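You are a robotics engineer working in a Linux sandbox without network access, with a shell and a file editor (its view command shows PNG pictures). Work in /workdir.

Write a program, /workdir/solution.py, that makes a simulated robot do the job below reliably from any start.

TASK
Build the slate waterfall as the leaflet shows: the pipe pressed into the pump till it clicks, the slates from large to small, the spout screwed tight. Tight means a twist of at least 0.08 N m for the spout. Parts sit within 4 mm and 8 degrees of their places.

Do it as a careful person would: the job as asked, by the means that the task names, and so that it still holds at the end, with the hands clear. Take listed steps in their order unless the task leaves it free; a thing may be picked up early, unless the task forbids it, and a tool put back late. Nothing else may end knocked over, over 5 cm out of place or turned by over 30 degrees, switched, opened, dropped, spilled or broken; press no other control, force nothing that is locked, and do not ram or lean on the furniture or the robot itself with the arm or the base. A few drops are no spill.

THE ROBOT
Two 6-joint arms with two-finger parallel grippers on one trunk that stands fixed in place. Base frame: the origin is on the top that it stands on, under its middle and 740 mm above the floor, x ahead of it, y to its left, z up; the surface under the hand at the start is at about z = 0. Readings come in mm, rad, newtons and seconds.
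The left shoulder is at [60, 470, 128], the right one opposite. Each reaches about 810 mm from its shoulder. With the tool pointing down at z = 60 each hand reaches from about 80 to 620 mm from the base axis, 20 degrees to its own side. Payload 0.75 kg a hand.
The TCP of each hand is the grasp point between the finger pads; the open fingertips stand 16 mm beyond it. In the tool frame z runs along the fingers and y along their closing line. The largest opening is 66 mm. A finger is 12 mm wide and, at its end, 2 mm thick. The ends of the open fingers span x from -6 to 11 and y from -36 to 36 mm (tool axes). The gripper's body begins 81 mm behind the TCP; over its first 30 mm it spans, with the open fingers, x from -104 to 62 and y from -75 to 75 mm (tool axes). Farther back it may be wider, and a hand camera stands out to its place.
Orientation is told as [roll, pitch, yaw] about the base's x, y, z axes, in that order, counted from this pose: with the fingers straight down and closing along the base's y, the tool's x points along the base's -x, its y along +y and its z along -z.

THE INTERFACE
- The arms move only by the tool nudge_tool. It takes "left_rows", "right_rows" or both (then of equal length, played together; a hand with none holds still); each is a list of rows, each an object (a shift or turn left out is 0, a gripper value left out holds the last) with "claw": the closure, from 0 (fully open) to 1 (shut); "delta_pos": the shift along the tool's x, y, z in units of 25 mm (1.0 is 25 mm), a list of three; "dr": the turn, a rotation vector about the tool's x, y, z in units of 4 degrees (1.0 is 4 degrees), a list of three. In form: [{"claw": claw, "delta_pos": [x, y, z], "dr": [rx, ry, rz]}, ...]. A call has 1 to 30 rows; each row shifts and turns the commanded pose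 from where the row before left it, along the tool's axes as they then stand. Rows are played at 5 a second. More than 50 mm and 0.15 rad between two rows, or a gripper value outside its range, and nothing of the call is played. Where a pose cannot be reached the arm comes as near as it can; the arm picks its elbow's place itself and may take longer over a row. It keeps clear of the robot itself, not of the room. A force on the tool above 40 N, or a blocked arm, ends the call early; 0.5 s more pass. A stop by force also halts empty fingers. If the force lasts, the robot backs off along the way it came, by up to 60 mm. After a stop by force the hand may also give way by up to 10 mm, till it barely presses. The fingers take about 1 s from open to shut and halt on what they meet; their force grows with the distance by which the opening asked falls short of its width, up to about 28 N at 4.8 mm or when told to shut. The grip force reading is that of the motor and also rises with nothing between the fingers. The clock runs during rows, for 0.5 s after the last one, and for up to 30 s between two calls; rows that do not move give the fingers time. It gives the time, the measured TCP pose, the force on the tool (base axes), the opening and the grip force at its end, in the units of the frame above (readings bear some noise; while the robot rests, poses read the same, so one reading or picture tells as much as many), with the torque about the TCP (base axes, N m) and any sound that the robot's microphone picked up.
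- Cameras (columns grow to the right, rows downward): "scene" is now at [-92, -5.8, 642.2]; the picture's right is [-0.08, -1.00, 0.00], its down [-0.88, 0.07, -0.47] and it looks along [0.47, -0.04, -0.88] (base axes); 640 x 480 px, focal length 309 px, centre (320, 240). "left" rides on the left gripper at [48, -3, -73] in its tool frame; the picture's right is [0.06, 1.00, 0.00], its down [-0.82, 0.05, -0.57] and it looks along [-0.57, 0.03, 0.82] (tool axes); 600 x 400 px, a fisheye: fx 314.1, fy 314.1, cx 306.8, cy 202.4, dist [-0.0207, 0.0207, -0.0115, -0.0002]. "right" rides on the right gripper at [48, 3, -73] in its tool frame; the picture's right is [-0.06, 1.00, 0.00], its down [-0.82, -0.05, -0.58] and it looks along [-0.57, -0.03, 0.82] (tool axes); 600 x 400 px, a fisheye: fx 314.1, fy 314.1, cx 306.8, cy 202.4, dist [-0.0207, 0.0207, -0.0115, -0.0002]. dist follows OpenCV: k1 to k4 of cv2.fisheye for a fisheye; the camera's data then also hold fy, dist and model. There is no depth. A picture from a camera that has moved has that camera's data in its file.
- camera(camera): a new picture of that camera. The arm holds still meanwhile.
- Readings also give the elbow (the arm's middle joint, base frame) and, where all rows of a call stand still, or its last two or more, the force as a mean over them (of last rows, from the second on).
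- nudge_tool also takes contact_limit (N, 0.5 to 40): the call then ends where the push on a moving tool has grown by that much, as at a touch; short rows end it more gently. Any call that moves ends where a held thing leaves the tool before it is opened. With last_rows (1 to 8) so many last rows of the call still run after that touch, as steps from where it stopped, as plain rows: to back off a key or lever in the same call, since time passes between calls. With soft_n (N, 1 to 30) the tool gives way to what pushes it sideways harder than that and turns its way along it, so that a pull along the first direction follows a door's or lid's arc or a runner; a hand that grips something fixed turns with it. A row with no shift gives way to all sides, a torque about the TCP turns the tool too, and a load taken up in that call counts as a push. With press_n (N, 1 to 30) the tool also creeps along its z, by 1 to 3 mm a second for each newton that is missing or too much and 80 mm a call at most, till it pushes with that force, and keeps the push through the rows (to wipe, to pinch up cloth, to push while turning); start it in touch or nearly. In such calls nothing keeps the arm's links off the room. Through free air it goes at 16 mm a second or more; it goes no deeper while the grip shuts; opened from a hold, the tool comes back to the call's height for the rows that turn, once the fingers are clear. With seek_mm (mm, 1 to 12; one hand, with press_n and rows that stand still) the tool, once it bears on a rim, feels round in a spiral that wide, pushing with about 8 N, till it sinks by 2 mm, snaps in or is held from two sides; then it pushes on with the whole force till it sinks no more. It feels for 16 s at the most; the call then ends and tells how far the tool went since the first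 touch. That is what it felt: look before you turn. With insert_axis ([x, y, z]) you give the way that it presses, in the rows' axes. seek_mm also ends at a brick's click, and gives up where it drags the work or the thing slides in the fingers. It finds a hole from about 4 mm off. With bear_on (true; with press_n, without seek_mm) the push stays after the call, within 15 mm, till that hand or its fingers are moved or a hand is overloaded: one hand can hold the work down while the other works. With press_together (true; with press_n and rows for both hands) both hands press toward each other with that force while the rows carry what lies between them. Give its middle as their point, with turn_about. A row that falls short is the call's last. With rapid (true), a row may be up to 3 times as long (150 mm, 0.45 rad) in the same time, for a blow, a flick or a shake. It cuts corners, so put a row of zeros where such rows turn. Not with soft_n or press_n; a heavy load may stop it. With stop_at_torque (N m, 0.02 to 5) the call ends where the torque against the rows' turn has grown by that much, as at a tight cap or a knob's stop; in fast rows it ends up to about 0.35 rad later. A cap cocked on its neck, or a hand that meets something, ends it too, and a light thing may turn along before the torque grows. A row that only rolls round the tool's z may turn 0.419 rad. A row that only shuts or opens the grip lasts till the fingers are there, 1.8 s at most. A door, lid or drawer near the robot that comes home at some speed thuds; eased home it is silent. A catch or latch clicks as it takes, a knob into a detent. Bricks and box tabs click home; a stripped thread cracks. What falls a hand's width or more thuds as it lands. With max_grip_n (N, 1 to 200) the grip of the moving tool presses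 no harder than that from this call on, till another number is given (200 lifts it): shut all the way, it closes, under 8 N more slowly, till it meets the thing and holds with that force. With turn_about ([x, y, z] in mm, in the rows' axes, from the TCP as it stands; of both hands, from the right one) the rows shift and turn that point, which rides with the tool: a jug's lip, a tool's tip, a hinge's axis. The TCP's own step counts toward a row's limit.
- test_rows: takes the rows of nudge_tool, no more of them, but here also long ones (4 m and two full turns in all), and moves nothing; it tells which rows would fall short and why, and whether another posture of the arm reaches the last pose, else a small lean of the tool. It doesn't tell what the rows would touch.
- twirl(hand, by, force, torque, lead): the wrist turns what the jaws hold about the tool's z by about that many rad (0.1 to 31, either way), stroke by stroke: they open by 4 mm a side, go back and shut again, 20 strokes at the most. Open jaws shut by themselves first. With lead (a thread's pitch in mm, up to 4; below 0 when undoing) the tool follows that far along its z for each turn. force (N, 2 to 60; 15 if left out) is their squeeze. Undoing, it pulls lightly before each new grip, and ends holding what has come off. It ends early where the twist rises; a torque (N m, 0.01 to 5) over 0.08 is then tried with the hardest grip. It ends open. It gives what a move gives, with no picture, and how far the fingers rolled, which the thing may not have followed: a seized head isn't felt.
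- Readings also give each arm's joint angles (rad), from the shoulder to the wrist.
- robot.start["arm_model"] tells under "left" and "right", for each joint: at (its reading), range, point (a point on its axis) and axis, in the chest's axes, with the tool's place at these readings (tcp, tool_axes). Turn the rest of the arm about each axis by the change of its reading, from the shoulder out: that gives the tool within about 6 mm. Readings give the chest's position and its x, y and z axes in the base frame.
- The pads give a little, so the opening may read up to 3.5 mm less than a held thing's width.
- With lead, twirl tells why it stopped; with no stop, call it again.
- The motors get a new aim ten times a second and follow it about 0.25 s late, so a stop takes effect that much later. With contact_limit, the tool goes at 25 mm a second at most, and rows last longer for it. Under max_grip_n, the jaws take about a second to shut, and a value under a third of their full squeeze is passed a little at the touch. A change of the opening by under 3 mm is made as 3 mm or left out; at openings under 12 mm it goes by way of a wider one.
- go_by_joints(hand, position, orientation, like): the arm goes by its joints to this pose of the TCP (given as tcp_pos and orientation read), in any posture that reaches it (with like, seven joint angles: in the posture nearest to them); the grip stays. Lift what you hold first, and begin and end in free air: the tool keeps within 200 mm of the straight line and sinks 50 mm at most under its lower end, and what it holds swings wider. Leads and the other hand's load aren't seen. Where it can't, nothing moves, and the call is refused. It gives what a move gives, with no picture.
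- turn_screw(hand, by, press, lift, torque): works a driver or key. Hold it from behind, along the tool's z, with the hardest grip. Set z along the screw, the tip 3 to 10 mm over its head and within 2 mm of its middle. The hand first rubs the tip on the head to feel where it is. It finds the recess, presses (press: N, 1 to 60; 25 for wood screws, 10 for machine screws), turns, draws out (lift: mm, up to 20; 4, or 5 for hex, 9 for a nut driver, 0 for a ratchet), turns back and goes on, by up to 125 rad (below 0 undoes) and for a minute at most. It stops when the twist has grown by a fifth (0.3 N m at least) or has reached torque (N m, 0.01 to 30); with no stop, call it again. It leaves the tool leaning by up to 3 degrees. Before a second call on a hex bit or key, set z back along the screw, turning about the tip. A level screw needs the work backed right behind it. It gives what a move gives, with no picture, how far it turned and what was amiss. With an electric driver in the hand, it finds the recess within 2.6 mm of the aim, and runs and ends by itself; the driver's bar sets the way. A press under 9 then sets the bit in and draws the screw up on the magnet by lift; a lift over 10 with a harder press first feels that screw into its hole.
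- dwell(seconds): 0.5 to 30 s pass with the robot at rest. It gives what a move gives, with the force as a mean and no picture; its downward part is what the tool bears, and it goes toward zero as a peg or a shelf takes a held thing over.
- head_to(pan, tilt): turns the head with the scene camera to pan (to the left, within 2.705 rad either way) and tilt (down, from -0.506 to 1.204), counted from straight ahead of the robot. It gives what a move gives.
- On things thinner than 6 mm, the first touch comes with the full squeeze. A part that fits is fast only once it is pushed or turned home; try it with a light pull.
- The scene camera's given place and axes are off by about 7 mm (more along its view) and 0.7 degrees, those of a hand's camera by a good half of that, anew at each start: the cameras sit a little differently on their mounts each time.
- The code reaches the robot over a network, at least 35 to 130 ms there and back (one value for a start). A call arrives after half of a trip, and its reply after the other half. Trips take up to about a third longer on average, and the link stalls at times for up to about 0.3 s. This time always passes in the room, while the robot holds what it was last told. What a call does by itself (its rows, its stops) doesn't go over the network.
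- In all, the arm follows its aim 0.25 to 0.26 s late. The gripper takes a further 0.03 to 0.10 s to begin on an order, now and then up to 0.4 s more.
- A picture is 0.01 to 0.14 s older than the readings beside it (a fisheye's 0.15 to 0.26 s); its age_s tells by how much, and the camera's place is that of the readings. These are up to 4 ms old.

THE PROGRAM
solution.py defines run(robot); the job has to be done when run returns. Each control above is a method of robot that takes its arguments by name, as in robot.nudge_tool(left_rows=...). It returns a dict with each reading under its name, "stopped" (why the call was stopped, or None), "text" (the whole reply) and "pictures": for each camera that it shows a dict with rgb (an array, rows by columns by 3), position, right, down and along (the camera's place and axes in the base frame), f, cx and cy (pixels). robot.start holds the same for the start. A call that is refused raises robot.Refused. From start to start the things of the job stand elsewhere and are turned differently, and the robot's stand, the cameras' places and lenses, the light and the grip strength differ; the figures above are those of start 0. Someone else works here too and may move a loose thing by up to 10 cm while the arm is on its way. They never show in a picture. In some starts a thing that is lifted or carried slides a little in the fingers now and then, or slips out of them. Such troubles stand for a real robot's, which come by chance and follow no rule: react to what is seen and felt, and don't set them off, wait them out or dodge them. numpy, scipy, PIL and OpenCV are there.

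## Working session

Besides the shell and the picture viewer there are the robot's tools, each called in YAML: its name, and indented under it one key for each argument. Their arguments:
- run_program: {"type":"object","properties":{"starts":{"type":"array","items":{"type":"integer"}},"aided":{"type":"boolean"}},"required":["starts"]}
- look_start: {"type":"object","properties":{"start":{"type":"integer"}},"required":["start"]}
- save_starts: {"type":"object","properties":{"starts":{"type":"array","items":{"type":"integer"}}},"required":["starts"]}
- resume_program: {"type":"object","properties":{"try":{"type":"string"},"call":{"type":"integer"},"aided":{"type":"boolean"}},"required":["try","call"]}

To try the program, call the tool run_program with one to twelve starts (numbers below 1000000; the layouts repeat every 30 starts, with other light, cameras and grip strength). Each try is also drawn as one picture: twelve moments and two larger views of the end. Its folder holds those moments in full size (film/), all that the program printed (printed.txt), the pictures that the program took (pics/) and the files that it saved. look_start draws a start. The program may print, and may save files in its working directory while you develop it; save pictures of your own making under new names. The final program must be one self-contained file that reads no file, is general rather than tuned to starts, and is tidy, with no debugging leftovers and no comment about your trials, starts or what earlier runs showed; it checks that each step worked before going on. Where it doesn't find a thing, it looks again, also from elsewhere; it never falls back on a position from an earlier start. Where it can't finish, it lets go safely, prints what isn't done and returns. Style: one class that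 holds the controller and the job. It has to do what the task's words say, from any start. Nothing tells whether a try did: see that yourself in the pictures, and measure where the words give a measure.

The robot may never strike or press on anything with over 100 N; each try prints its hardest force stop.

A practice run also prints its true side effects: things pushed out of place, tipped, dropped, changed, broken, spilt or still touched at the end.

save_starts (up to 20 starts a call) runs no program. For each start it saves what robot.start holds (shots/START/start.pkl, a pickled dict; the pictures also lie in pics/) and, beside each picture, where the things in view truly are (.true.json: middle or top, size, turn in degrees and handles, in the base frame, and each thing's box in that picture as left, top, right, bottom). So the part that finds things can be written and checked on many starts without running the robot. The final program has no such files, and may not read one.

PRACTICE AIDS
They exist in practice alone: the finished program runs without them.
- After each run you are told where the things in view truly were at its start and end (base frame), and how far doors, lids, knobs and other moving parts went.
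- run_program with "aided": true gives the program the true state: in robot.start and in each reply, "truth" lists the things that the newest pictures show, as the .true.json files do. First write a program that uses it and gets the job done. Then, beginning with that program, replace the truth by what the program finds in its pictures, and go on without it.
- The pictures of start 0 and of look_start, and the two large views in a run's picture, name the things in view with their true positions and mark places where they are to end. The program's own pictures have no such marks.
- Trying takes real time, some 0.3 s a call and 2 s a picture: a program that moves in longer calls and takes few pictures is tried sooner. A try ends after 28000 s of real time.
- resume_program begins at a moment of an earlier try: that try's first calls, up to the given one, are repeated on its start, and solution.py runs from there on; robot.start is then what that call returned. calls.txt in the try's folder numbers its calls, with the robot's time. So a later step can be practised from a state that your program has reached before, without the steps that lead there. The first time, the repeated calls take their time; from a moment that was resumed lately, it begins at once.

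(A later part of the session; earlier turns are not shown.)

```bash
cd /workdir; sed -n 420,830p src/g_job.py
```

```text
        if found.score > 0.5:
            thing.pose, thing.score = found.pose, 1 + found.score
        return found.score > 0.5

    def best_fit(self, views, shape, thing, starts, spread):
        return max((fit(views, shape, start, spread, (6, 4, 3, 2, 2), self.screens(thing)) for start in starts),
                   key=lambda result: result.support)

    # ------------------------------------------------------------ calibration and the work in progress

    def sight_basin(self, view, pose, reach):
        """The best fit of the basin near this pose, in a view whose own pose is in doubt."""
        shape, results = SHAPES["basin"], []
        for share in (-0.045, -0.015, 0.015, 0.045):
            start = shifted(pose, share * (pose[:3, 3] - view.pose[:3, 3]))
            start = search(view, shape, start, reach, np.radians(np.arange(-6, 7, 2)), motion="swing")
            results.append(fit([view], shape, start, [30, 30, 15, 0.05, 0.05, 0.1], (6, 4, 3, 2, 2), self.screens(self.basin)))
        return max(results, key=lambda result: result.support)

    def repose(self, view):
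        """Gives a hand's view the pose that follows from the calibration as it now stands."""
        arm = self.arms[view.hand]
        view.pose = make_pose(*true_tool(view.hand, view.q, arm.calibration)) @ true_mount(arm.mount, arm.calibration)

    def calibrate(self, hand):
        """Finds the errors of an arm's joints and of its camera's mount from views of the basin, once."""
        arm = self.arms[hand]
        if arm.sightings:
            return
        site, views, sightings = make_site(self.basin.pose, 1.5 if self.sighted_by else 15), [], []
        arm.calibration[:] = 0
        for option in CALIBRATION_VIEWS:
            view = self.look(hand, apply(upright(*site.place), 30 * UP), [option]) if len(views) < 9 else None
            result = view and self.sight_basin(view, upright(*site.place), 30 if len(views) > 1 else 60)
            if result and result.support > 0.62 and result.seen > 0.4:
                views.append(view)
                sightings.append(make_sighting(result.matches[0], site))
                adjust(sightings, arm.calibration)
        for index, view in enumerate(views):
            self.repose(view)
            result = fit([view], SHAPES["basin"], upright(*site.place), [5, 5, 5, 0.02, 0.02, 0.02], (4, 3, 2, 2), self.screens(self.basin))
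            if result.support > 0.62:
                sightings[index] = make_sighting(result.matches[0], site)
        while len(sightings) >= 5:
            errors = adjust(sightings, arm.calibration)
            if max(errors) < 0.7:
                arm.sightings = sightings
                if self.sighted_by is None:
                    self.move_work(upright(*site.place))
                return
            del sightings[np.argmax(errors)]
        arm.calibration[:] = 0
        self.lose_basin(f"the {hand} hand's views of the basin don't agree")

    def move_work(self, pose):
        """Gives the basin a new pose, and all that is built in it."""
        change = pose @ inverse(self.basin.pose)
        for thing in self.built:
            thing.pose = pose if thing is self.basin else change @ thing.pose

    def part(self, kind):
        return next((thing for thing in self.built if thing.kind == kind), None)

    def inspect(self, hand):
        """Two views of the work from different sides. They update the basin, the calibration and the pipe."""
        self.calibrate(hand)
        arm, shape, pipe = self.arms[hand], SHAPES["basin"], self.part("pipe")
        point, distance = (apply(self.basin.pose, 130 * UP), 215) if pipe else (apply(self.basin.pose, 35 * UP), 210)
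        views = []
        for side in (1, -1):
            view = self.look_aslant(hand, point, distance, side)
            if view is None:
                raise RuntimeError(f"the {hand} hand can't get a view of the basin")
            views.append(view)
        starts = [self.basin.pose, *(search(view, shape, self.basin.pose, 12, np.radians([-2, -1, 0, 1, 2])) for view in views)]
        self.move_work(max((fit(views, shape, start, slide_spread(shape), screens=self.screens(self.basin)) for start in starts),
                           key=lambda result: result.support).pose)
        site = make_site(self.basin.pose)
        results = [fit([view], shape, self.basin.pose, [2, 2, 2, 0.01, 0.01, 0.01], screens=self.screens(self.basin))
                   for view in views]
        if min(result.support for result in results) < 0.55:
            self.lose_basin("the basin isn't where it was")
        arm.sightings += [make_sighting(result.matches[0], site) for result in results]
        adjust(arm.sightings, arm.calibration)
        self.move_work(upright(*site.place))
        for view in views:
            self.repose(view)
        self.sighted_by = hand
        watched = ("pump",) if not pipe else ("deck",) if self.part("spout") else ("deck", "pipe")
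        for thing in self.built[1:]:
            if thing is self.built[-1] or thing.kind in watched:
                self.measure(views, thing)

    def measure(self, views, thing):
        """Fits a built part, starting from its place, and notes whether it is seen there."""
        shape = SHAPES.get(f"built {thing.kind}", SHAPES[thing.kind])
        starts = [nearest_stance(thing.kind, self.goal(thing.step), thing.pose)]
        spread = [2, 2, 2, 0.02, 0.02, 0 if shape.round else 0.08]
        if thing.kind == "pipe":
            starts, spread = leanings(starts[0]), [0.7, 0.7, 0.7, 0.03, 0.03, 0]
        if thing.kind == "spout":
            starts = [search(view, shape, shifted(starts[0], rise * UP), 14) for rise in (0, 3.5, 7) for view in views]
        result = self.best_fit(views, shape, thing, starts, spread)
        thing.seen, thing.views = result.support > 0.45, views
        thing.pose = result.pose if thing.seen else starts[0]

    # ------------------------------------------------------------ choosing a grip

    def opening_for(self, hand, path, grip, boxes):
        """How wide the fingers may open round a part along this path, and how far the arm then keeps from the boxes."""
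        for spare in (16, 11, 7):
            opening = min(grip.width + spare, FULL_OPENING) if grip.width else 0
            gap = self.clearance(hand, path, boxes, hand_balls(opening)).min()
            if gap > 3 or gap < -5:
                break
        return opening, gap

    def shaft(self, hand, tool, height):
        """The joint vectors from just under this pose of the tool up by `height`; None if the arm can't take them."""
        path = [self.joints_for(hand, shifted(tool, rise * UP)) for rise in np.linspace(-3, height, 4)]
        return None if any(q is None for q in path) else np.array(path)

    def access(self, hand, kind, pose, grip, top, boxes, carried=True):
        """The cost of coming straight down from height `top` to a part at `pose`; infinite if that can't be done."""
        path = self.shaft(hand, pose @ grip.pose, top - pose[2, 3])
        if path is None:
            return math.inf
        opening, gap = self.opening_for(hand, path, grip, boxes)
        balls = np.vstack([hand_balls(opening), balls_of(kind, inverse(grip.pose))]) if carried else hand_balls(opening)
        room = gaps(*arm_balls(hand, path, hand_balls(opening)), SHOULDER_GUARDS).min()
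        if gap < 0.5 or room < -15 or self.clearance(hand, path[-1], boxes, balls)[0] < 10:
            return math.inf
        if room < 28 and not self.accepted(hand, path, min(opening + 6, FULL_OPENING)):
            return math.inf
        strain = max(0, 0.9 - path[:, 2].min()) * 3 + max(0, 0.55 - path[:, 4].min()) * 4 + norm(path[0, [3, 5]] * (0.35, 0.18))
        return 10 / (gap + 1.5) + 8 / max(opening - grip.width, 4) - 0.5 + strain + 0.08 * max(0, 15 - room)

    def best_pick(self, hand, thing, grip):
        """The cheapest (cost, stance) for taking a loose thing with this grip."""
        boxes = self.obstacles(thing)
        return min(((self.access(hand, thing.kind, pose, grip, TRAVEL_HEIGHT, boxes) + self.crowding(thing, pose, grip), pose)
                    for pose in stances(thing.kind, thing.pose)), key=lambda option: option[0])

    def crowding(self, thing, pose, grip):
        """A cost for things of any kind that show where the fingers would come down."""
        view = getattr(thing, "views", [None])[0]
        if view is None or HOLDS[thing.kind].tip > 60 or thing.kind == "deck":
            return 0.0
        if not hasattr(view, "clutter"):
            view.clutter = clutter(view)
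        spots = np.array([(x, side * (grip.width / 2 + y), 10) for x in (-8, 2, 12) for y in (8, 14, 20) for side in (1, -1)])
        return 10 * sample(view.clutter, pixels(view, apply(pose @ grip.pose, spots) * (1, 1, 0) + 5 * UP)).mean()

    def best_place(self, hand, step, grip, pose=None, top=None):
        """The cheapest (cost, stance) for setting a part in its place with this grip, or for gripping it at `pose`."""
        boxes, carried, top = self.surroundings(step), pose is None, top or self.hover_height(step)
        pose = shifted(self.goal(step), (step.rest - step.place[2, 3]) * UP) if carried else pose
        return min(((self.access(hand, step.kind, stance, grip, top, boxes, carried), stance)
                    for stance in stances(step.kind, pose)), key=lambda option: option[0])

    def surroundings(self, step):
        """What the hand has to keep clear of at a part's place."""
        beside = ("basin", "cup") if step.kind in ("pipe", "spout") else ("basin", "cup", "pipe")
        return self.obstacles(*(thing for thing in self.built if thing.kind not in beside or thing.step is step))

    @staticmethod
    def hover_height(step):
        return PIPE_TOP + 25 if step.guide == "pipe" else TRAVEL_HEIGHT + 20 * (step.kind == "cup")

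    def goal(self, step):
        """Where a part is to end: over the middle of its guide, and turned with the basin."""
        base = self.part("deck").pose if step.guide == "deck" else self.basin.pose
        goal = upright(*base[:2, 3], 0, yaw_of(base)) @ step.place
        if step.guide == "pump":
            pump = self.part("pump").pose
            goal = upright(*apply(pump, 34 * UP)[:2], goal[2, 3], yaw_of(pump))
        return self.on_pipe(goal) if step.guide == "pipe" else goal

    def on_pipe(self, pose):
        """The pose, shifted sideways onto the pipe's axis."""
        pipe = self.part("pipe").pose
        along = np.clip((pose[2, 3] + 5 - pipe[2, 3]) / pipe[2, 2], 0, 158)
        return make_pose(np.r_[apply(pipe, along * UP)[:2], pose[2, 3]], pose[:3, :3])

    def cheapest(self, hold, pick, place=lambda hand, grip: (0, None)):
        """The best hand and grip, given what the pick and the placing cost with each; None if none will do.
        Hands and leans that have had trouble in this step count as dearer."""
        best = None
        for hand, way, lean in itertools.product(HANDS, hold.ways, hold.leans):
            grip = make_grip(hold, lean, *way)
            bias = grip.cost + 0.3 * (hand != self.sighted_by)
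            bias += sum(0.4 + 0.6 * (plan.grip.lean == lean) for plan in self.setbacks if plan and plan.hand == hand)
            pick_cost, start = pick(hand, grip)
            if pick_cost + bias < (best.cost if best else math.inf):
                place_cost, end = place(hand, grip)
                if pick_cost + place_cost + bias < (best.cost if best else math.inf):
                    best = Record(cost=pick_cost + place_cost + bias, hand=hand, grip=grip, start=start, end=end)
        return best

    def plan_direct(self, thing, step):
        return self.cheapest(HOLDS[thing.kind], lambda hand, grip: self.best_pick(hand, thing, grip),
                             lambda hand, grip: self.best_place(hand, step, grip))

    def free_spots(self, thing):
        """Places on the table that are clear of everything and near to both arms, the best first."""
        shape, boxes = SHAPES[thing.kind], self.obstacles(thing)
        radius = math.hypot(*shape.size[:2]) / 2
        spots = table_grid(25, [(75, -325), (450, 326)])
        room = gaps(spots + 12 * UP, radius, boxes + [make_box(self.basin.pose, SHAPES["basin"].size)])
        reach = np.max([norm(spots[:, :2] - SHOULDER[hand][:2]) for hand in HANDS], axis=0)
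        strewn = sample(blur(clutter(self.overview), 0.25 * radius + 3), pixels(self.overview, spots))
        merit = np.where(room > 20, np.minimum(room, 70) - 0.3 * reach - 150 * strewn, -math.inf)
        for _ in range(8):
            if merit.max() > -math.inf:
                spot = spots[merit.argmax()]
                merit[norm(spots - spot) < 70] = -math.inf
                yield [Record(kind=thing.kind, pose=upright(*spot, yaw))
                       for yaw in ((0,) if shape.round else np.radians([0, 45, 90, 135]))]

    def plan_relay(self, thing, step):
        """A move to a free spot on the table from which the thing can be taken to its place."""
        def pick(hand, grip):
            return self.best_pick(hand, thing, grip)

        best, hold = None, HOLDS[thing.kind]
        usual = self.cheapest(hold, pick)
        makeshift = thing.kind in MAKESHIFTS and (not usual or usual.cost > 5) and self.cheapest(MAKESHIFTS[thing.kind], pick)
        if makeshift and (not usual or makeshift.cost + 2 < usual.cost):
            hold = MAKESHIFTS[thing.kind]
        for spot in self.free_spots(thing) if thing.kind != "pipe" and (usual or makeshift) else ():
            for there in spot:
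                first = self.cheapest(hold, pick, lambda hand, grip: self.best_pick(hand, there, grip))
                second = first and self.plan_direct(there, step)
                if second and (best is None or first.cost + second.cost < best.cost):
                    best, best.cost = first, first.cost + second.cost
            if best and best.cost < 6:
                break
        return best

    def plan_drag(self, slate):
        """A straight pull, with the shut fingertips in a slate's hole, to where there is more room round it."""
        boxes, points, options = self.obstacles(slate), balls_of(slate.kind, slate.pose)[:, :3], []
        for way in level(np.vstack([circle(2 * length, count=16) for length in (70, 120)]), 0):
            end, room = slate.pose[:3, 3] + way, gaps(points + np.linspace((0, 0, 0), way, 7)[:, None], 0, boxes).min(1)
            if room.min() > min(room[0], 6) - 1 and end[0] > 40:
                reach = max(norm(end[:2] - SHOULDER[hand][:2]) for hand in HANDS)
                options.append((min(room[-1], gaps(end, 0, SHOULDER_GUARDS) - 30, 50) - 0.1 * (reach + norm(way)), way))
        for _, way in sorted(options, key=lambda option: -option[0])[:6]:
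            def pull(hand, grip):
                return min(((sum(self.access(hand, slate.kind, pose, grip, TRAVEL_HEIGHT, boxes, False)
                                 for pose in (stance, shifted(stance, way))), stance)
                            for stance in stances(slate.kind, slate.pose)), key=lambda option: option[0])

            plan = self.cheapest(HOOK, pull)
            if plan:
                plan.end = shifted(plan.start, way)
                return plan
        return None

    # ------------------------------------------------------------ taking hold

    def approach(self, thing, plan, top):
        """Brings the open fingers down round a thing, from where it would hang at height `top`. Returns its stance."""
        def tool(rise):
            return thing.pose @ upright(0, 0, rise) @ stance @ plan.grip.pose

        hand, self.plan, stance = plan.hand, plan, inverse(thing.pose) @ plan.start
        if not any(self.travel(hand, self.joints_for(hand, tool(top + extra - plan.start[2, 3]))) for extra in (0, 30, 60)):
            raise RuntimeError(f"the {hand} arm finds no way to the {thing.kind}")
        self.slide(hand, tool(52))
        self.begin_steering(hand)
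        self.sight_closely(self.picture(hand), thing)
        self.open_round(hand, tool(0), plan.grip, thing)
        for rise in (40, 30, 22, 15, 9, 4, 0):
            if self.steer(hand, tool(rise), PAD)[2] > 4 and self.arms[hand].force[2] > 7:
                raise RuntimeError(f"the fingers met something on their way to the {thing.kind}")
        return thing.pose @ stance

    def sight_closely(self, view, thing):
        """Corrects a thing's pose by a view from just over it, together with its earlier views if they agree."""
        shape, wobble = SHAPES[thing.kind], 0.02 * (thing.kind == "pipe")
        spread = np.array([3, 3, 1.5, wobble, wobble, 0 if shape.round else 0.05])
        starts = [thing.pose, search(view, shape, thing.pose, 7)]
        joint = self.best_fit([*thing.views, view], shape, thing, starts, spread)
        alone = self.best_fit([view], shape, thing, starts, spread * (1, 1, 0.4, 0.3, 0.3, 1))
        if alone.support < 0.4:
            raise RuntimeError(f"the {thing.kind} isn't where it was")
        thing.pose = joint.pose if joint.matches[-1].agree.mean() > alone.support - 0.1 else alone.pose

    def open_round(self, hand, tool, grip, thing):
        """Opens the fingers as wide as is safe round a thing, for the tool at this pose and above it."""
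        step, path = getattr(thing, "step", None), self.shaft(hand, tool, 50)
        boxes = self.surroundings(step) if step else self.obstacles(thing)
        self.set_opening(hand, self.opening_for(hand, self.arms[hand].q if path is None else path, grip, boxes)[0])

    def shut(self, hand, grip, kind):
        self.set_opening(hand, 0, max_grip_n=grip.squeeze)
        self.call("dwell", seconds=0.7)
        if not max(min(grip.width, SHAPES[kind].size[1]) - 7, 2) < self.arms[hand].opening < grip.width + 4:
            raise RuntimeError(f"the fingers didn't get the {kind}")

    def pick(self, thing, plan, top=TRAVEL_HEIGHT):
        """Takes a thing and lifts it to height `top`."""
        hand, arm = plan.hand, self.arms[plan.hand]
        stance = self.approach(thing, plan, max(top, thing.pose[2, 3] + 52))
        self.shut(hand, plan.grip, thing.kind)
        arm.held = Record(kind=thing.kind, pose=inverse(self.tool(hand)) @ stance, width=arm.opening, grip=plan.grip,
                          support=None)
        arm.held.pose[1, 3] = inverse(plan.grip.pose)[1, 3]
        if thing.kind == "pipe":
            self.clicked = False
            self.stands = [Record(kind="stand", pose=upright(*stance[:2, 3], 0, yaw_of(stance)))]
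        self.built = [other for other in self.built if other is not thing]
        self.forget(thing)
        self.rise(hand, top - thing.pose[2, 3])
        self.check_hold(hand)

    def drag(self, slate, plan):
        """Hooks the shut fingertips into a slate's hole and pulls it over the table."""
        start = self.approach(slate, plan, TRAVEL_HEIGHT) @ plan.grip.pose
        way = (plan.end - plan.start)[:3, 3] * (1, 1, 0)
        for step in np.linspace((0, 0, 0), way, int(norm(way) / 6))[1:]:
            if norm(self.steer(plan.hand, shifted(start, step), PAD)[:2]) > 6:
                raise RuntimeError(f"the {slate.kind} doesn't follow the pull")
            slate.pose[:2, 3] = plan.start[:2, 3] + step[:2]
        self.rise(plan.hand, TRAVEL_HEIGHT)

    def plan_regrip(self, thing, hold, top, **placing):
        """A plan for gripping a part that is built in, with a hand that has inspected it."""
        def pick(hand, grip):
            return self.best_place(hand, thing.step, grip, thing.pose, top)

        plan = self.cheapest(HOLDS[hold], pick, **placing)
        if plan is None:
            raise RuntimeError(f"no hand can reach the {thing.kind} in its place")
        if plan.hand != self.sighted_by:
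            self.inspect(plan.hand)
            plan.start = nearest_stance(thing.kind, thing.pose, plan.start)
        return plan

    def check_hold(self, hand, free=True):
        """Sees that the part is still in the fingers, and how it lies there. Most likely it has stayed or slid
        along its height; where it hangs `free`, a shift or a swing can be seen too."""
        arm = self.arms[hand]
        held, shape = arm.held, SHAPES.get(f"held {arm.held.kind}", SHAPES[arm.held.kind])
        view = self.picture(hand)
        if arm.opening < held.width - 5:
            raise RuntimeError(f"the {held.kind} has slipped out of the fingers")
        tool, screens, usual = self.tool(hand), self.screens(), held.support or 0.75
        loose = np.array([2, 2, 2, 0.05, 0.05, 0 if shape.round else 0.05])
        firm = loose * (0, 1, 1, 1, 0, 0) if held.kind in ("pipe", "spacer", "spout") else loose

        def fitted(pose, spread, reaches=(10, 7, 5, 3, 2, 2)):
            return fit([view], shape, tool @ pose, spread, reaches, screens)

        best = fitted(held.pose, firm) if held.support is None else fitted(held.pose, 0.03 * firm, (2, 2))
        enough, shown = np.clip(best.support + 0.3, 0.5, usual - 0.15), 0.6 * best.seen
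        slid = [held.pose @ sink for sink in SINKS]
        turned = [swing @ held.pose for swing in SWINGS] + [held.pose @ shift for shift in SHIFTS] if free else []
        for starts, spread, margin in (slid, firm, 0.08), (turned, loose, 0.15):
            rivals = [fitted(start, spread) for start in starts if best.support < usual - 0.15]
            best = max([best, *(rival for rival in rivals if rival.seen > shown
                                and rival.support > max(best.support + margin, enough))], key=lambda result: result.support)
        if best.support > min(enough, usual - 0.2):
            held.pose, held.support = inverse(tool) @ best.pose, np.clip(best.support, 0.7, 0.9)
        held.askew = best.support < 0.35 or norm(to_rotvec((held.pose @ held.grip.pose)[:3, :3])) > 0.2
        return view

    def held_pose(self, hand):
        return self.tool(hand) @ self.arms[hand].held.pose

    def rise(self, hand, height):
        self.slide(hand, shifted(self.tool(hand), height * UP))

    def let_go(self, hand, thing, top):
        """Opens the fingers a little and draws the hand straight up, till it is as if the thing hung at `top`."""
        arm, height = self.arms[hand], self.held_pose(hand)[2, 3]
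        self.open_round(hand, self.tool(hand), arm.held.grip, thing)
        arm.held = None
        self.rise(hand, top - height)

    # ------------------------------------------------------------ setting down

    def carry(self, hand, pose):
        arm = self.arms[hand]
        if not self.travel(hand, self.joints_for(hand, pose @ inverse(arm.held.pose))):
            raise RuntimeError(f"the {hand} arm finds no way with the {arm.held.kind}")
        self.begin_steering(hand)
        return self.check_hold(hand)

    def check_guide(self, hand, view, guide):
        """Sees that the basin is still there, and corrects the pose of what the held part is to go on or into,
        if enough of them shows past that part."""
        held = boxes_of(Record(kind=self.arms[hand].held.kind, pose=self.held_pose(hand)))
        for thing in self.basin, guide:
            shape = SHAPES[thing.kind]
            spread = [1, 1, 0.5, 0, 0, 0 if shape.round else 0.01]
            result = fit([view], shape, thing.pose, spread, (6, 4, 3, 2, 2), self.screens(thing) + held)
            if len(result.matches[0].agree) > 60 and result.support < 0.15 and thing is self.basin:
                self.lose_basin("the basin has been moved")
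            if len(result.matches[0].agree) > 25 and result.support > 0.55 and thing is guide:
                guide.pose = result.pose

    def steer_held(self, hand, pose, held_up=math.inf):
        held = self.arms[hand].held
        return self.steer(hand, pose @ inverse(held.pose), held.pose[:3, 3], held_up)

    def lower(self, hand, course, heights):
        """Lowers the held part through these heights along `course`, which gives its pose at each.
        Tells whether it has come to bear on something."""
        arm, least = self.arms[hand], math.inf
```

```bash
cd /workdir; sed -n 830,1195p src/g_job.py
```

```text
        arm, least = self.arms[hand], math.inf
        for height in heights:
            least = min(least + 0.5, arm.force[2])
            behind = self.steer_held(hand, course(height))[2]
            if behind > max(2.2, 6 - 0.75 * (arm.force[2] - least)):
                return True
        return False

    def enter(self, hand, course, step):
        """Taps the held part lightly on its guide's opening, a little aside each time, till it sinks in."""
        ledge = step.entry
        for offset in TAP_OFFSETS[:8 if step.kind == "pipe" else None] @ turn(2, yaw_of(self.tool(hand))).T:
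            for rise in (5, 2):
                self.steer_held(hand, shifted(course(ledge + rise), offset))
            for depth, needed in ((2, 0.8), (4.5, 2.2), (7, 3.5)):
                self.steer_held(hand, shifted(course(ledge - depth), offset), held_up=1.2)
                height = self.held_pose(hand)[2, 3]
                if height < max(ledge - 3.5, step.rest + 1.5):
                    return True
                if height > ledge - needed:
                    break
            if step.kind == "pipe":
                self.steer_held(hand, course(step.entry + 8))
                self.sight_foot(hand, 0.8 * (height - step.entry))
            else:
                ledge = np.clip(height, step.entry - 2.5, step.entry + 2.5)
        return False

    def sight_foot(self, hand, excess):
        """One picture can't tell whether the pipe has slid or swung in the fingers. Once a touch has told by how
        much its foot was thought too high, a picture gives the swing."""
        held, view = self.arms[hand].held, self.picture(hand)
        tool = self.tool(hand)
        starts = [tool @ held.pose @ upright(0, 0, 43 - excess) @ make_pose(rotation=turn(1, angle)) @ upright(0, 0, -43)
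                  for angle in (0, 0.04, -0.04, 0.08, -0.08)]
        result = self.best_fit([view], SHAPES["held pipe"], held, starts, [0, 1, 0, 0.03, 0.05, 0])
        if result.support > 0.6:
            held.pose = inverse(tool) @ result.pose

    def insert(self, hand, step, goal):
        """Takes the held part from just over its guide down till it bears on its seat. Tells whether it got there."""
        def course(height):
            pose = shifted(goal, (height - goal[2, 3]) * UP)
            return self.on_pipe(pose) if step.guide == "pipe" else pose

        if self.lower(hand, course, step.entry + np.array([24, 18, 13, 9, 6])) or not self.enter(hand, course, step):
            return False
        heights = np.r_[np.arange(step.entry - 12, step.rest + 3, -5), step.rest + np.array([1, -2, -5, -8, -11])]
        borne = self.lower(hand, course, heights[heights < self.held_pose(hand)[2, 3]])
        if step.kind == "deck" and not self.seated(hand, step):
            borne = self.ease_in(hand, step, nearest_stance("deck", self.basin.pose @ step.place, goal))
        if not self.seated(hand, step):
            self.check_hold(hand, free=False)
        return borne and self.seated(hand, step) or step.kind == "pipe" and self.clicked

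    def seated(self, hand, step):
        pose = self.held_pose(hand)
        return step.place[2, 3] - 3 < pose[2, 3] < step.rest + 2.5 and tilt_of(pose) < 0.06

    def ease_in(self, hand, step, goal):
        """Lifts the deck off the basin's rim and lowers it again, a little aside and turned each time, till it is in."""
        for count, offset in enumerate(TAP_OFFSETS[:12]):
            pose = goal @ upright(*offset[:2], -goal[2, 3], 0.004 * math.sqrt(count) * math.sin(1.7 * count))
            self.steer_held(hand, shifted(pose, (step.rest + 19) * UP))
            if count % 4 == 0:
                self.check_hold(hand)
            if self.lower(hand, lambda height: shifted(pose, height * UP), step.rest + np.array([15, 12, 9, 6, 3, 0, -3, -6])) \
                    and self.seated(hand, step):
                return True
        return False

    def place(self, hand, step):
        """Sets the held part in its place and lets go of it."""
        arm, top = self.arms[hand], self.hover_height(step)
        goal = self.best_place(hand, step, arm.held.grip)[1]
        view = self.carry(hand, shifted(goal, (top - goal[2, 3]) * UP))
        for attempt in range(3):
            if self.held_pose(hand)[2, 3] > step.entry + 45 or attempt:
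                self.slide(hand, shifted(goal, (step.entry + 30 - goal[2, 3]) * UP) @ inverse(arm.held.pose))
                view = self.check_hold(hand)
            if arm.held.askew:
                raise RuntimeError(f"the {step.kind} lies askew in the fingers")
            self.check_guide(hand, view, self.part(step.guide))
            goal = nearest_stance(step.kind, self.goal(step), goal)
            if self.insert(hand, step, goal):
                self.built.append(Record(kind=step.kind, pose=goal, step=step))
                self.sort_hints()
                self.let_go(hand, self.built[-1], top)
                return
            self.rise(hand, step.entry + 30 - self.held_pose(hand)[2, 3])
            self.begin_steering(hand)
        raise RuntimeError(f"the {step.kind} doesn't go into its place")

    def put_down(self, hand, pose):
        """Sets the held part on the table, or the pipe into its stand, where it becomes a loose thing."""
        def course(height):
            return shifted(pose, height * UP)

        held = self.arms[hand].held
        self.carry(hand, course(TRAVEL_HEIGHT))
        self.slide(hand, course(60 if held.kind == "pipe" else 30) @ inverse(held.pose))
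        if held.kind != "pipe":
            self.lower(hand, course, [20, 12, 6, 2, -1, -4, -7])
        elif self.insert(hand, INTO_STAND, pose):
            self.stands = []
        else:
            raise RuntimeError("the pipe doesn't go back into its stand")
        there = self.held_pose(hand)
        if there[2, 3] > 12:
            raise RuntimeError(f"something is in the way of the {held.kind}")
        self.hints.append(Record(kind=held.kind, pose=upright(*there[:2, 3], 5 * (held.kind == "pipe"), yaw_of(there)), score=2.0))
        self.sort_hints()
        self.let_go(hand, self.hints[-1], TRAVEL_HEIGHT)

    def set_aside(self, hand):
        """Frees a hand of what it holds."""
        held = self.arms[hand].held
        if held.kind == "pipe":
            return self.put_down(hand, self.stands[0].pose)
        options = [self.best_pick(hand, there, held.grip) for spot in self.free_spots(held) for there in spot]
        cost, pose = min(options, key=lambda option: option[0] + self.random.uniform(), default=(math.inf, None))
        if cost == math.inf:
            raise RuntimeError(f"there is no room to put the {held.kind} down")
        self.put_down(hand, pose)

    # ------------------------------------------------------------ the pipe's click and the spout's thread

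    def press_home(self, pipe):
        """Takes the pipe by its stud, so that the fingertips bear on its shoulder, and pushes, harder each time,
        till it clicks."""
        top = pipe.pose[2, 3] + 60
        plan = self.plan_regrip(pipe, "stud", top)
        hand, arm = plan.hand, self.arms[plan.hand]
        self.approach(pipe, plan, top)
        self.shut(hand, plan.grip, "pipe")
        start = self.tool(hand)
        for force in PUSHES:
            rest = self.joints_for(hand, shifted(start, (self.tool(hand) - start)[2, 3] * UP))
            if not self.clicked and rest is not None:
                give = force * thrust(hand, rest, PAD)
                firm = rest + lead(hand, rest, way_of(give)) + give
                self.play(hand, [*np.linspace(arm.aim, firm, 6)[1:], firm, firm])
        self.play(hand, list(np.linspace(arm.aim, arm.q + lead(hand, arm.q), 4)[1:]))
        self.set_opening(hand, plan.grip.width + 16)
        self.rise(hand, 60)

    def plan_stroke(self, hand, axis):
        """The cost and the tool poses, a step apart, of a stroke that turns the spout in, with the fingers
        as upright as the arm's reach allows while its elbow stays bent."""
        outward = math.atan2(*(axis - SHOULDER[hand][:2])[::-1])
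        boxes, balls = self.obstacles(*self.built), hand_balls(41)
        for bend, lean, steps in itertools.product((0.75, 0.55, 0.35), STROKE_LEANS, (10, 8, 6, 5, 4)):
            height = PIPE_SHOULDER + 3.3 + 5 * math.cos(lean) + 6 * math.sin(lean)
            poses = [make_pose((*axis, height), tool_axes(outward - k * STROKE_STEP, lean))
                     @ upright(-5 * math.sin(lean), 0, -11) for k in range(-steps, steps + 1)]
            path = [self.joints_for(hand, shifted(pose, rise * UP)) for pose in poses for rise in (0, 8)]
            if all(q is not None and q[2] > bend for q in path) and self.clearance(hand, path, boxes, balls).min() > 8:
                return 10 * (lean + 1 - bend), poses
        return math.inf, None

    def swing(self, hand, poses):
        """Takes the open fingers round the spout through these poses, a little raised."""
        self.sweep(hand, [self.joints_for(hand, shifted(pose, 4 * UP)) for pose in poses], 1.2)

    def stroke(self, hand, poses, grip=None, friction=0.0):
        """Steps through the poses with open fingers, or with the spout in the grip till it resists.
        Gives the twist at each step."""
        held_up = -math.inf if grip else math.inf
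        for rise in (2, 0):
            self.steer(hand, shifted(poses[0], rise * UP), PAD, held_up)
        if grip:
            self.shut(hand, grip, "spout")
        twists = []
        for pose in poses[1:]:
            miss = self.steer(hand, pose, PAD, held_up)
            twists.append(self.arms[hand].twist - friction)
            if grip and (resists(twists) or norm(miss[:2]) > 2.5):
                break
        if grip:
            self.set_opening(hand, grip.width + 16)
        return twists

    def tighten(self, spout):
        """Screws the spout down stroke by stroke, which also sets the pipe upright. The wrist's own friction is
        felt first, with open fingers. The spout is tight when a fresh grip meets the full twist at once."""
        top = spout.pose[2, 3] + 52
        costs = {hand: self.plan_stroke(hand, self.basin.pose[:2, 3])[0] for hand in HANDS}
        plan = self.plan_regrip(spout, "spout", top, place=lambda hand, grip: (costs[hand], None))
        hand, grip = plan.hand, plan.grip
        entry = self.approach(spout, plan, top) @ grip.pose
        aside = spout.pose[:2, 3] - self.basin.pose[:2, 3]
        poses = self.plan_stroke(hand, self.basin.pose[:2, 3] + aside / max(1, norm(aside)))[1]
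        if poses is None:
            raise RuntimeError("the spout is too far away to be turned")
        middle = len(poses) // 2
        self.slide(hand, shifted(poses[middle], 4 * UP), 0.4)
        self.swing(hand, poses[middle::-1])
        twists = self.stroke(hand, poses)
        friction, self.tight = np.median(twists), False
        for _ in range(math.ceil(MOST_TURN / STROKE_STEP / len(twists))):
            self.swing(hand, poses[len(twists)::-1])
            self.rezero(hand)
            twists = self.stroke(hand, poses, grip, friction)
            if len(twists) <= 5 and resists(twists):
                self.tight = True
                break
        self.swing(hand, [poses[k] for k in np.linspace(len(twists), middle, len(poses)).round().astype(int)])
        self.slide(hand, shifted(entry, 4 * UP), 0.4)
        self.rise(hand, 50)
        self.part("pipe").pose = self.goal(self.part("pipe").step)

    # ------------------------------------------------------------ the steps

    def fetch(self, step):
        """Takes the step's part in a hand that can place it, by way of a spot on the table if need be."""
        for _ in range(5):
            thing = self.find(step.kind)
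            plan = self.plan_direct(thing, step)
            direct = plan is not None and plan.cost < 7
            if not direct:
                relay = self.plan_relay(thing, step)
                direct = plan is not None and (relay is None or plan.cost < relay.cost + 2)
                plan = plan if direct else relay
            plan = plan or step.kind in SLATES and self.plan_drag(thing)
            if not plan:
                raise RuntimeError(f"no hand can take the {step.kind} to its place")
            if direct and self.sighted_by != plan.hand:
                self.inspect(plan.hand)
            if thing.views[0].hand != plan.hand and not self.confirm(plan.hand, thing):
                continue
            plan.start = nearest_stance(thing.kind, thing.pose, plan.start)
            if not plan.grip.width:
                self.drag(thing, plan)
                continue
            self.pick(thing, plan)
            if direct:
                return plan.hand
            self.put_down(plan.hand, plan.end)
        raise RuntimeError(f"the {step.kind} can't be brought to a hand")

    def review(self):
        """Inspects the part that was built in last, twice if need be. Tells what is amiss with it, or None."""
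        thing = self.built[-1]
        for _ in range(2):
            self.inspect(self.sighted_by or self.nearer_hand(self.basin.pose[:3, 3]))
            miss = inverse(nearest_stance(thing.kind, self.goal(thing.step), thing.pose)) @ thing.pose
            proud = thing.step.rest - thing.step.place[2, 3] if thing.kind == "spout" and not self.tight else 0
            turned = abs(yaw_of(miss)) > 0.085 and not SHAPES[thing.kind].round
            aside = norm(miss[:2, 3]) > (6 if thing.step.guide == "pipe" else 3.5) + 2 * proud
            if thing.seen and not aside and not turned and miss[2, 3] < proud + 3:
                return None
        return "sits off its place" if thing.seen else "isn't seen in its place"

    def complete(self, step):
        """Does what is left to do of a step."""
        if self.built[-1].step is not step:
            self.place(self.fetch(step), step)
        thing, fault = self.built[-1], self.review()
        if fault and thing.seen and step.kind not in ("pipe", "spout"):
            top = self.hover_height(step)
            plan = self.plan_regrip(thing, step.kind, max(top, thing.pose[2, 3] + 52),
                                    place=lambda hand, grip: self.best_place(hand, step, grip))
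            self.pick(thing, plan, top)
            self.place(plan.hand, step)
            fault = self.review()
        if step.kind == "pipe" and not self.clicked:
            self.press_home(thing)
            if not self.clicked:
                raise RuntimeError("the pipe hasn't clicked")
            fault = self.review()
        if step.kind == "spout" and not self.tight:
            self.tighten(thing)
            if not self.tight:
                raise RuntimeError("the spout isn't tight")
            fault = self.review()
        if fault:
            self.remarks.append(f"the {step.kind} {fault}")

    def retreat(self, hand):
        """Draws a hand up till it is in free air; toward its shoulder too, where it can't go straight up."""
        arm = self.arms[hand]
        for _ in range(9):
            if self.clearance(hand, arm.q, self.screens() + SHOULDER_GUARDS, self.balls(hand), CLUTTER_HEIGHT)[0] < 12:
                q = self.joints_for(hand, shifted(self.tool(hand), 30 * UP))
                self.sweep(hand, [arm.q - (0, 0.06, 0, 0, 0, 0) if q is None else q], 0.7)
        arm.aim = arm.q
        self.rezero(hand)

    def recover(self):
        """Brings the hands up into free air and frees them. A part that has left the fingers is looked for below them."""
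        self.refuted = []
        for hand, arm in self.arms.items():
            if arm.held and arm.opening < arm.held.width - 5:
                self.hints.append(Record(kind=arm.held.kind, pose=upright(*self.held_pose(hand)[:2, 3]), score=3.0))
                self.sort_hints()
                arm.held = None
            if not arm.parked:
                if arm.held is None:
                    self.set_opening(hand, arm.opening + 12)
                self.retreat(hand)
        if self.basin_lost:
            self.survey()
        for hand, arm in self.arms.items():
            if arm.held:
                self.set_aside(hand)
                self.sighted_by = None

    def persist(self, action, *arguments):
        """Does something, and after trouble tries again, a few times."""
        self.setbacks = []
        for attempt in range(ATTEMPTS):
            try:
                if attempt:
                    self.recover()
                return action(*arguments)
            except RuntimeError:
                self.setbacks.append(self.plan)
                if attempt == ATTEMPTS - 1:
                    raise

    def begin(self):
        """Measures the basin, and the pipe, which stands in the way of whatever is taken near it."""
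        if self.basin_lost:
            self.survey()
        self.inspect(self.nearer_hand(self.basin.pose[:3, 3]))
        self.find("pipe")

    def give_up(self, hand):
        """Lowers what can't be put down properly till it touches something, and lets go of it there."""
        arm, start = self.arms[hand], self.held_pose(hand)
        with contextlib.suppress(RuntimeError):
            self.begin_steering(hand)
            self.lower(hand, lambda height: shifted(start, (height - start[2, 3]) * UP), np.arange(start[2, 3], -10, -4))
        arm.held = None
        self.set_opening(hand, arm.opening + 16)
        self.retreat(hand)

    def withdraw(self):
        """Frees the hands and takes them to their rests."""
        self.basin_lost = False
        with contextlib.suppress(RuntimeError):
            self.recover()
        for hand in HANDS:
            if self.arms[hand].held:
                self.give_up(hand)
            self.park(hand)

    def build(self):
        """Does the leaflet's steps in their order, takes the hands clear and tells what isn't done."""
        left = list(STEPS)
        try:
            self.persist(self.begin)
            while left:
                self.persist(self.complete, left[0])
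                left.pop(0)
        except RuntimeError as trouble:
            self.remarks.append(f"{trouble}; not done: {', '.join(step.kind for step in left)}")
        try:
            self.persist(self.withdraw)
        except RuntimeError as trouble:
            self.remarks.append(f"the hands aren't clear: {trouble}")
        print("\n".join(self.remarks) or "The waterfall is built.")


def run(robot):
    Builder(robot).build()
```

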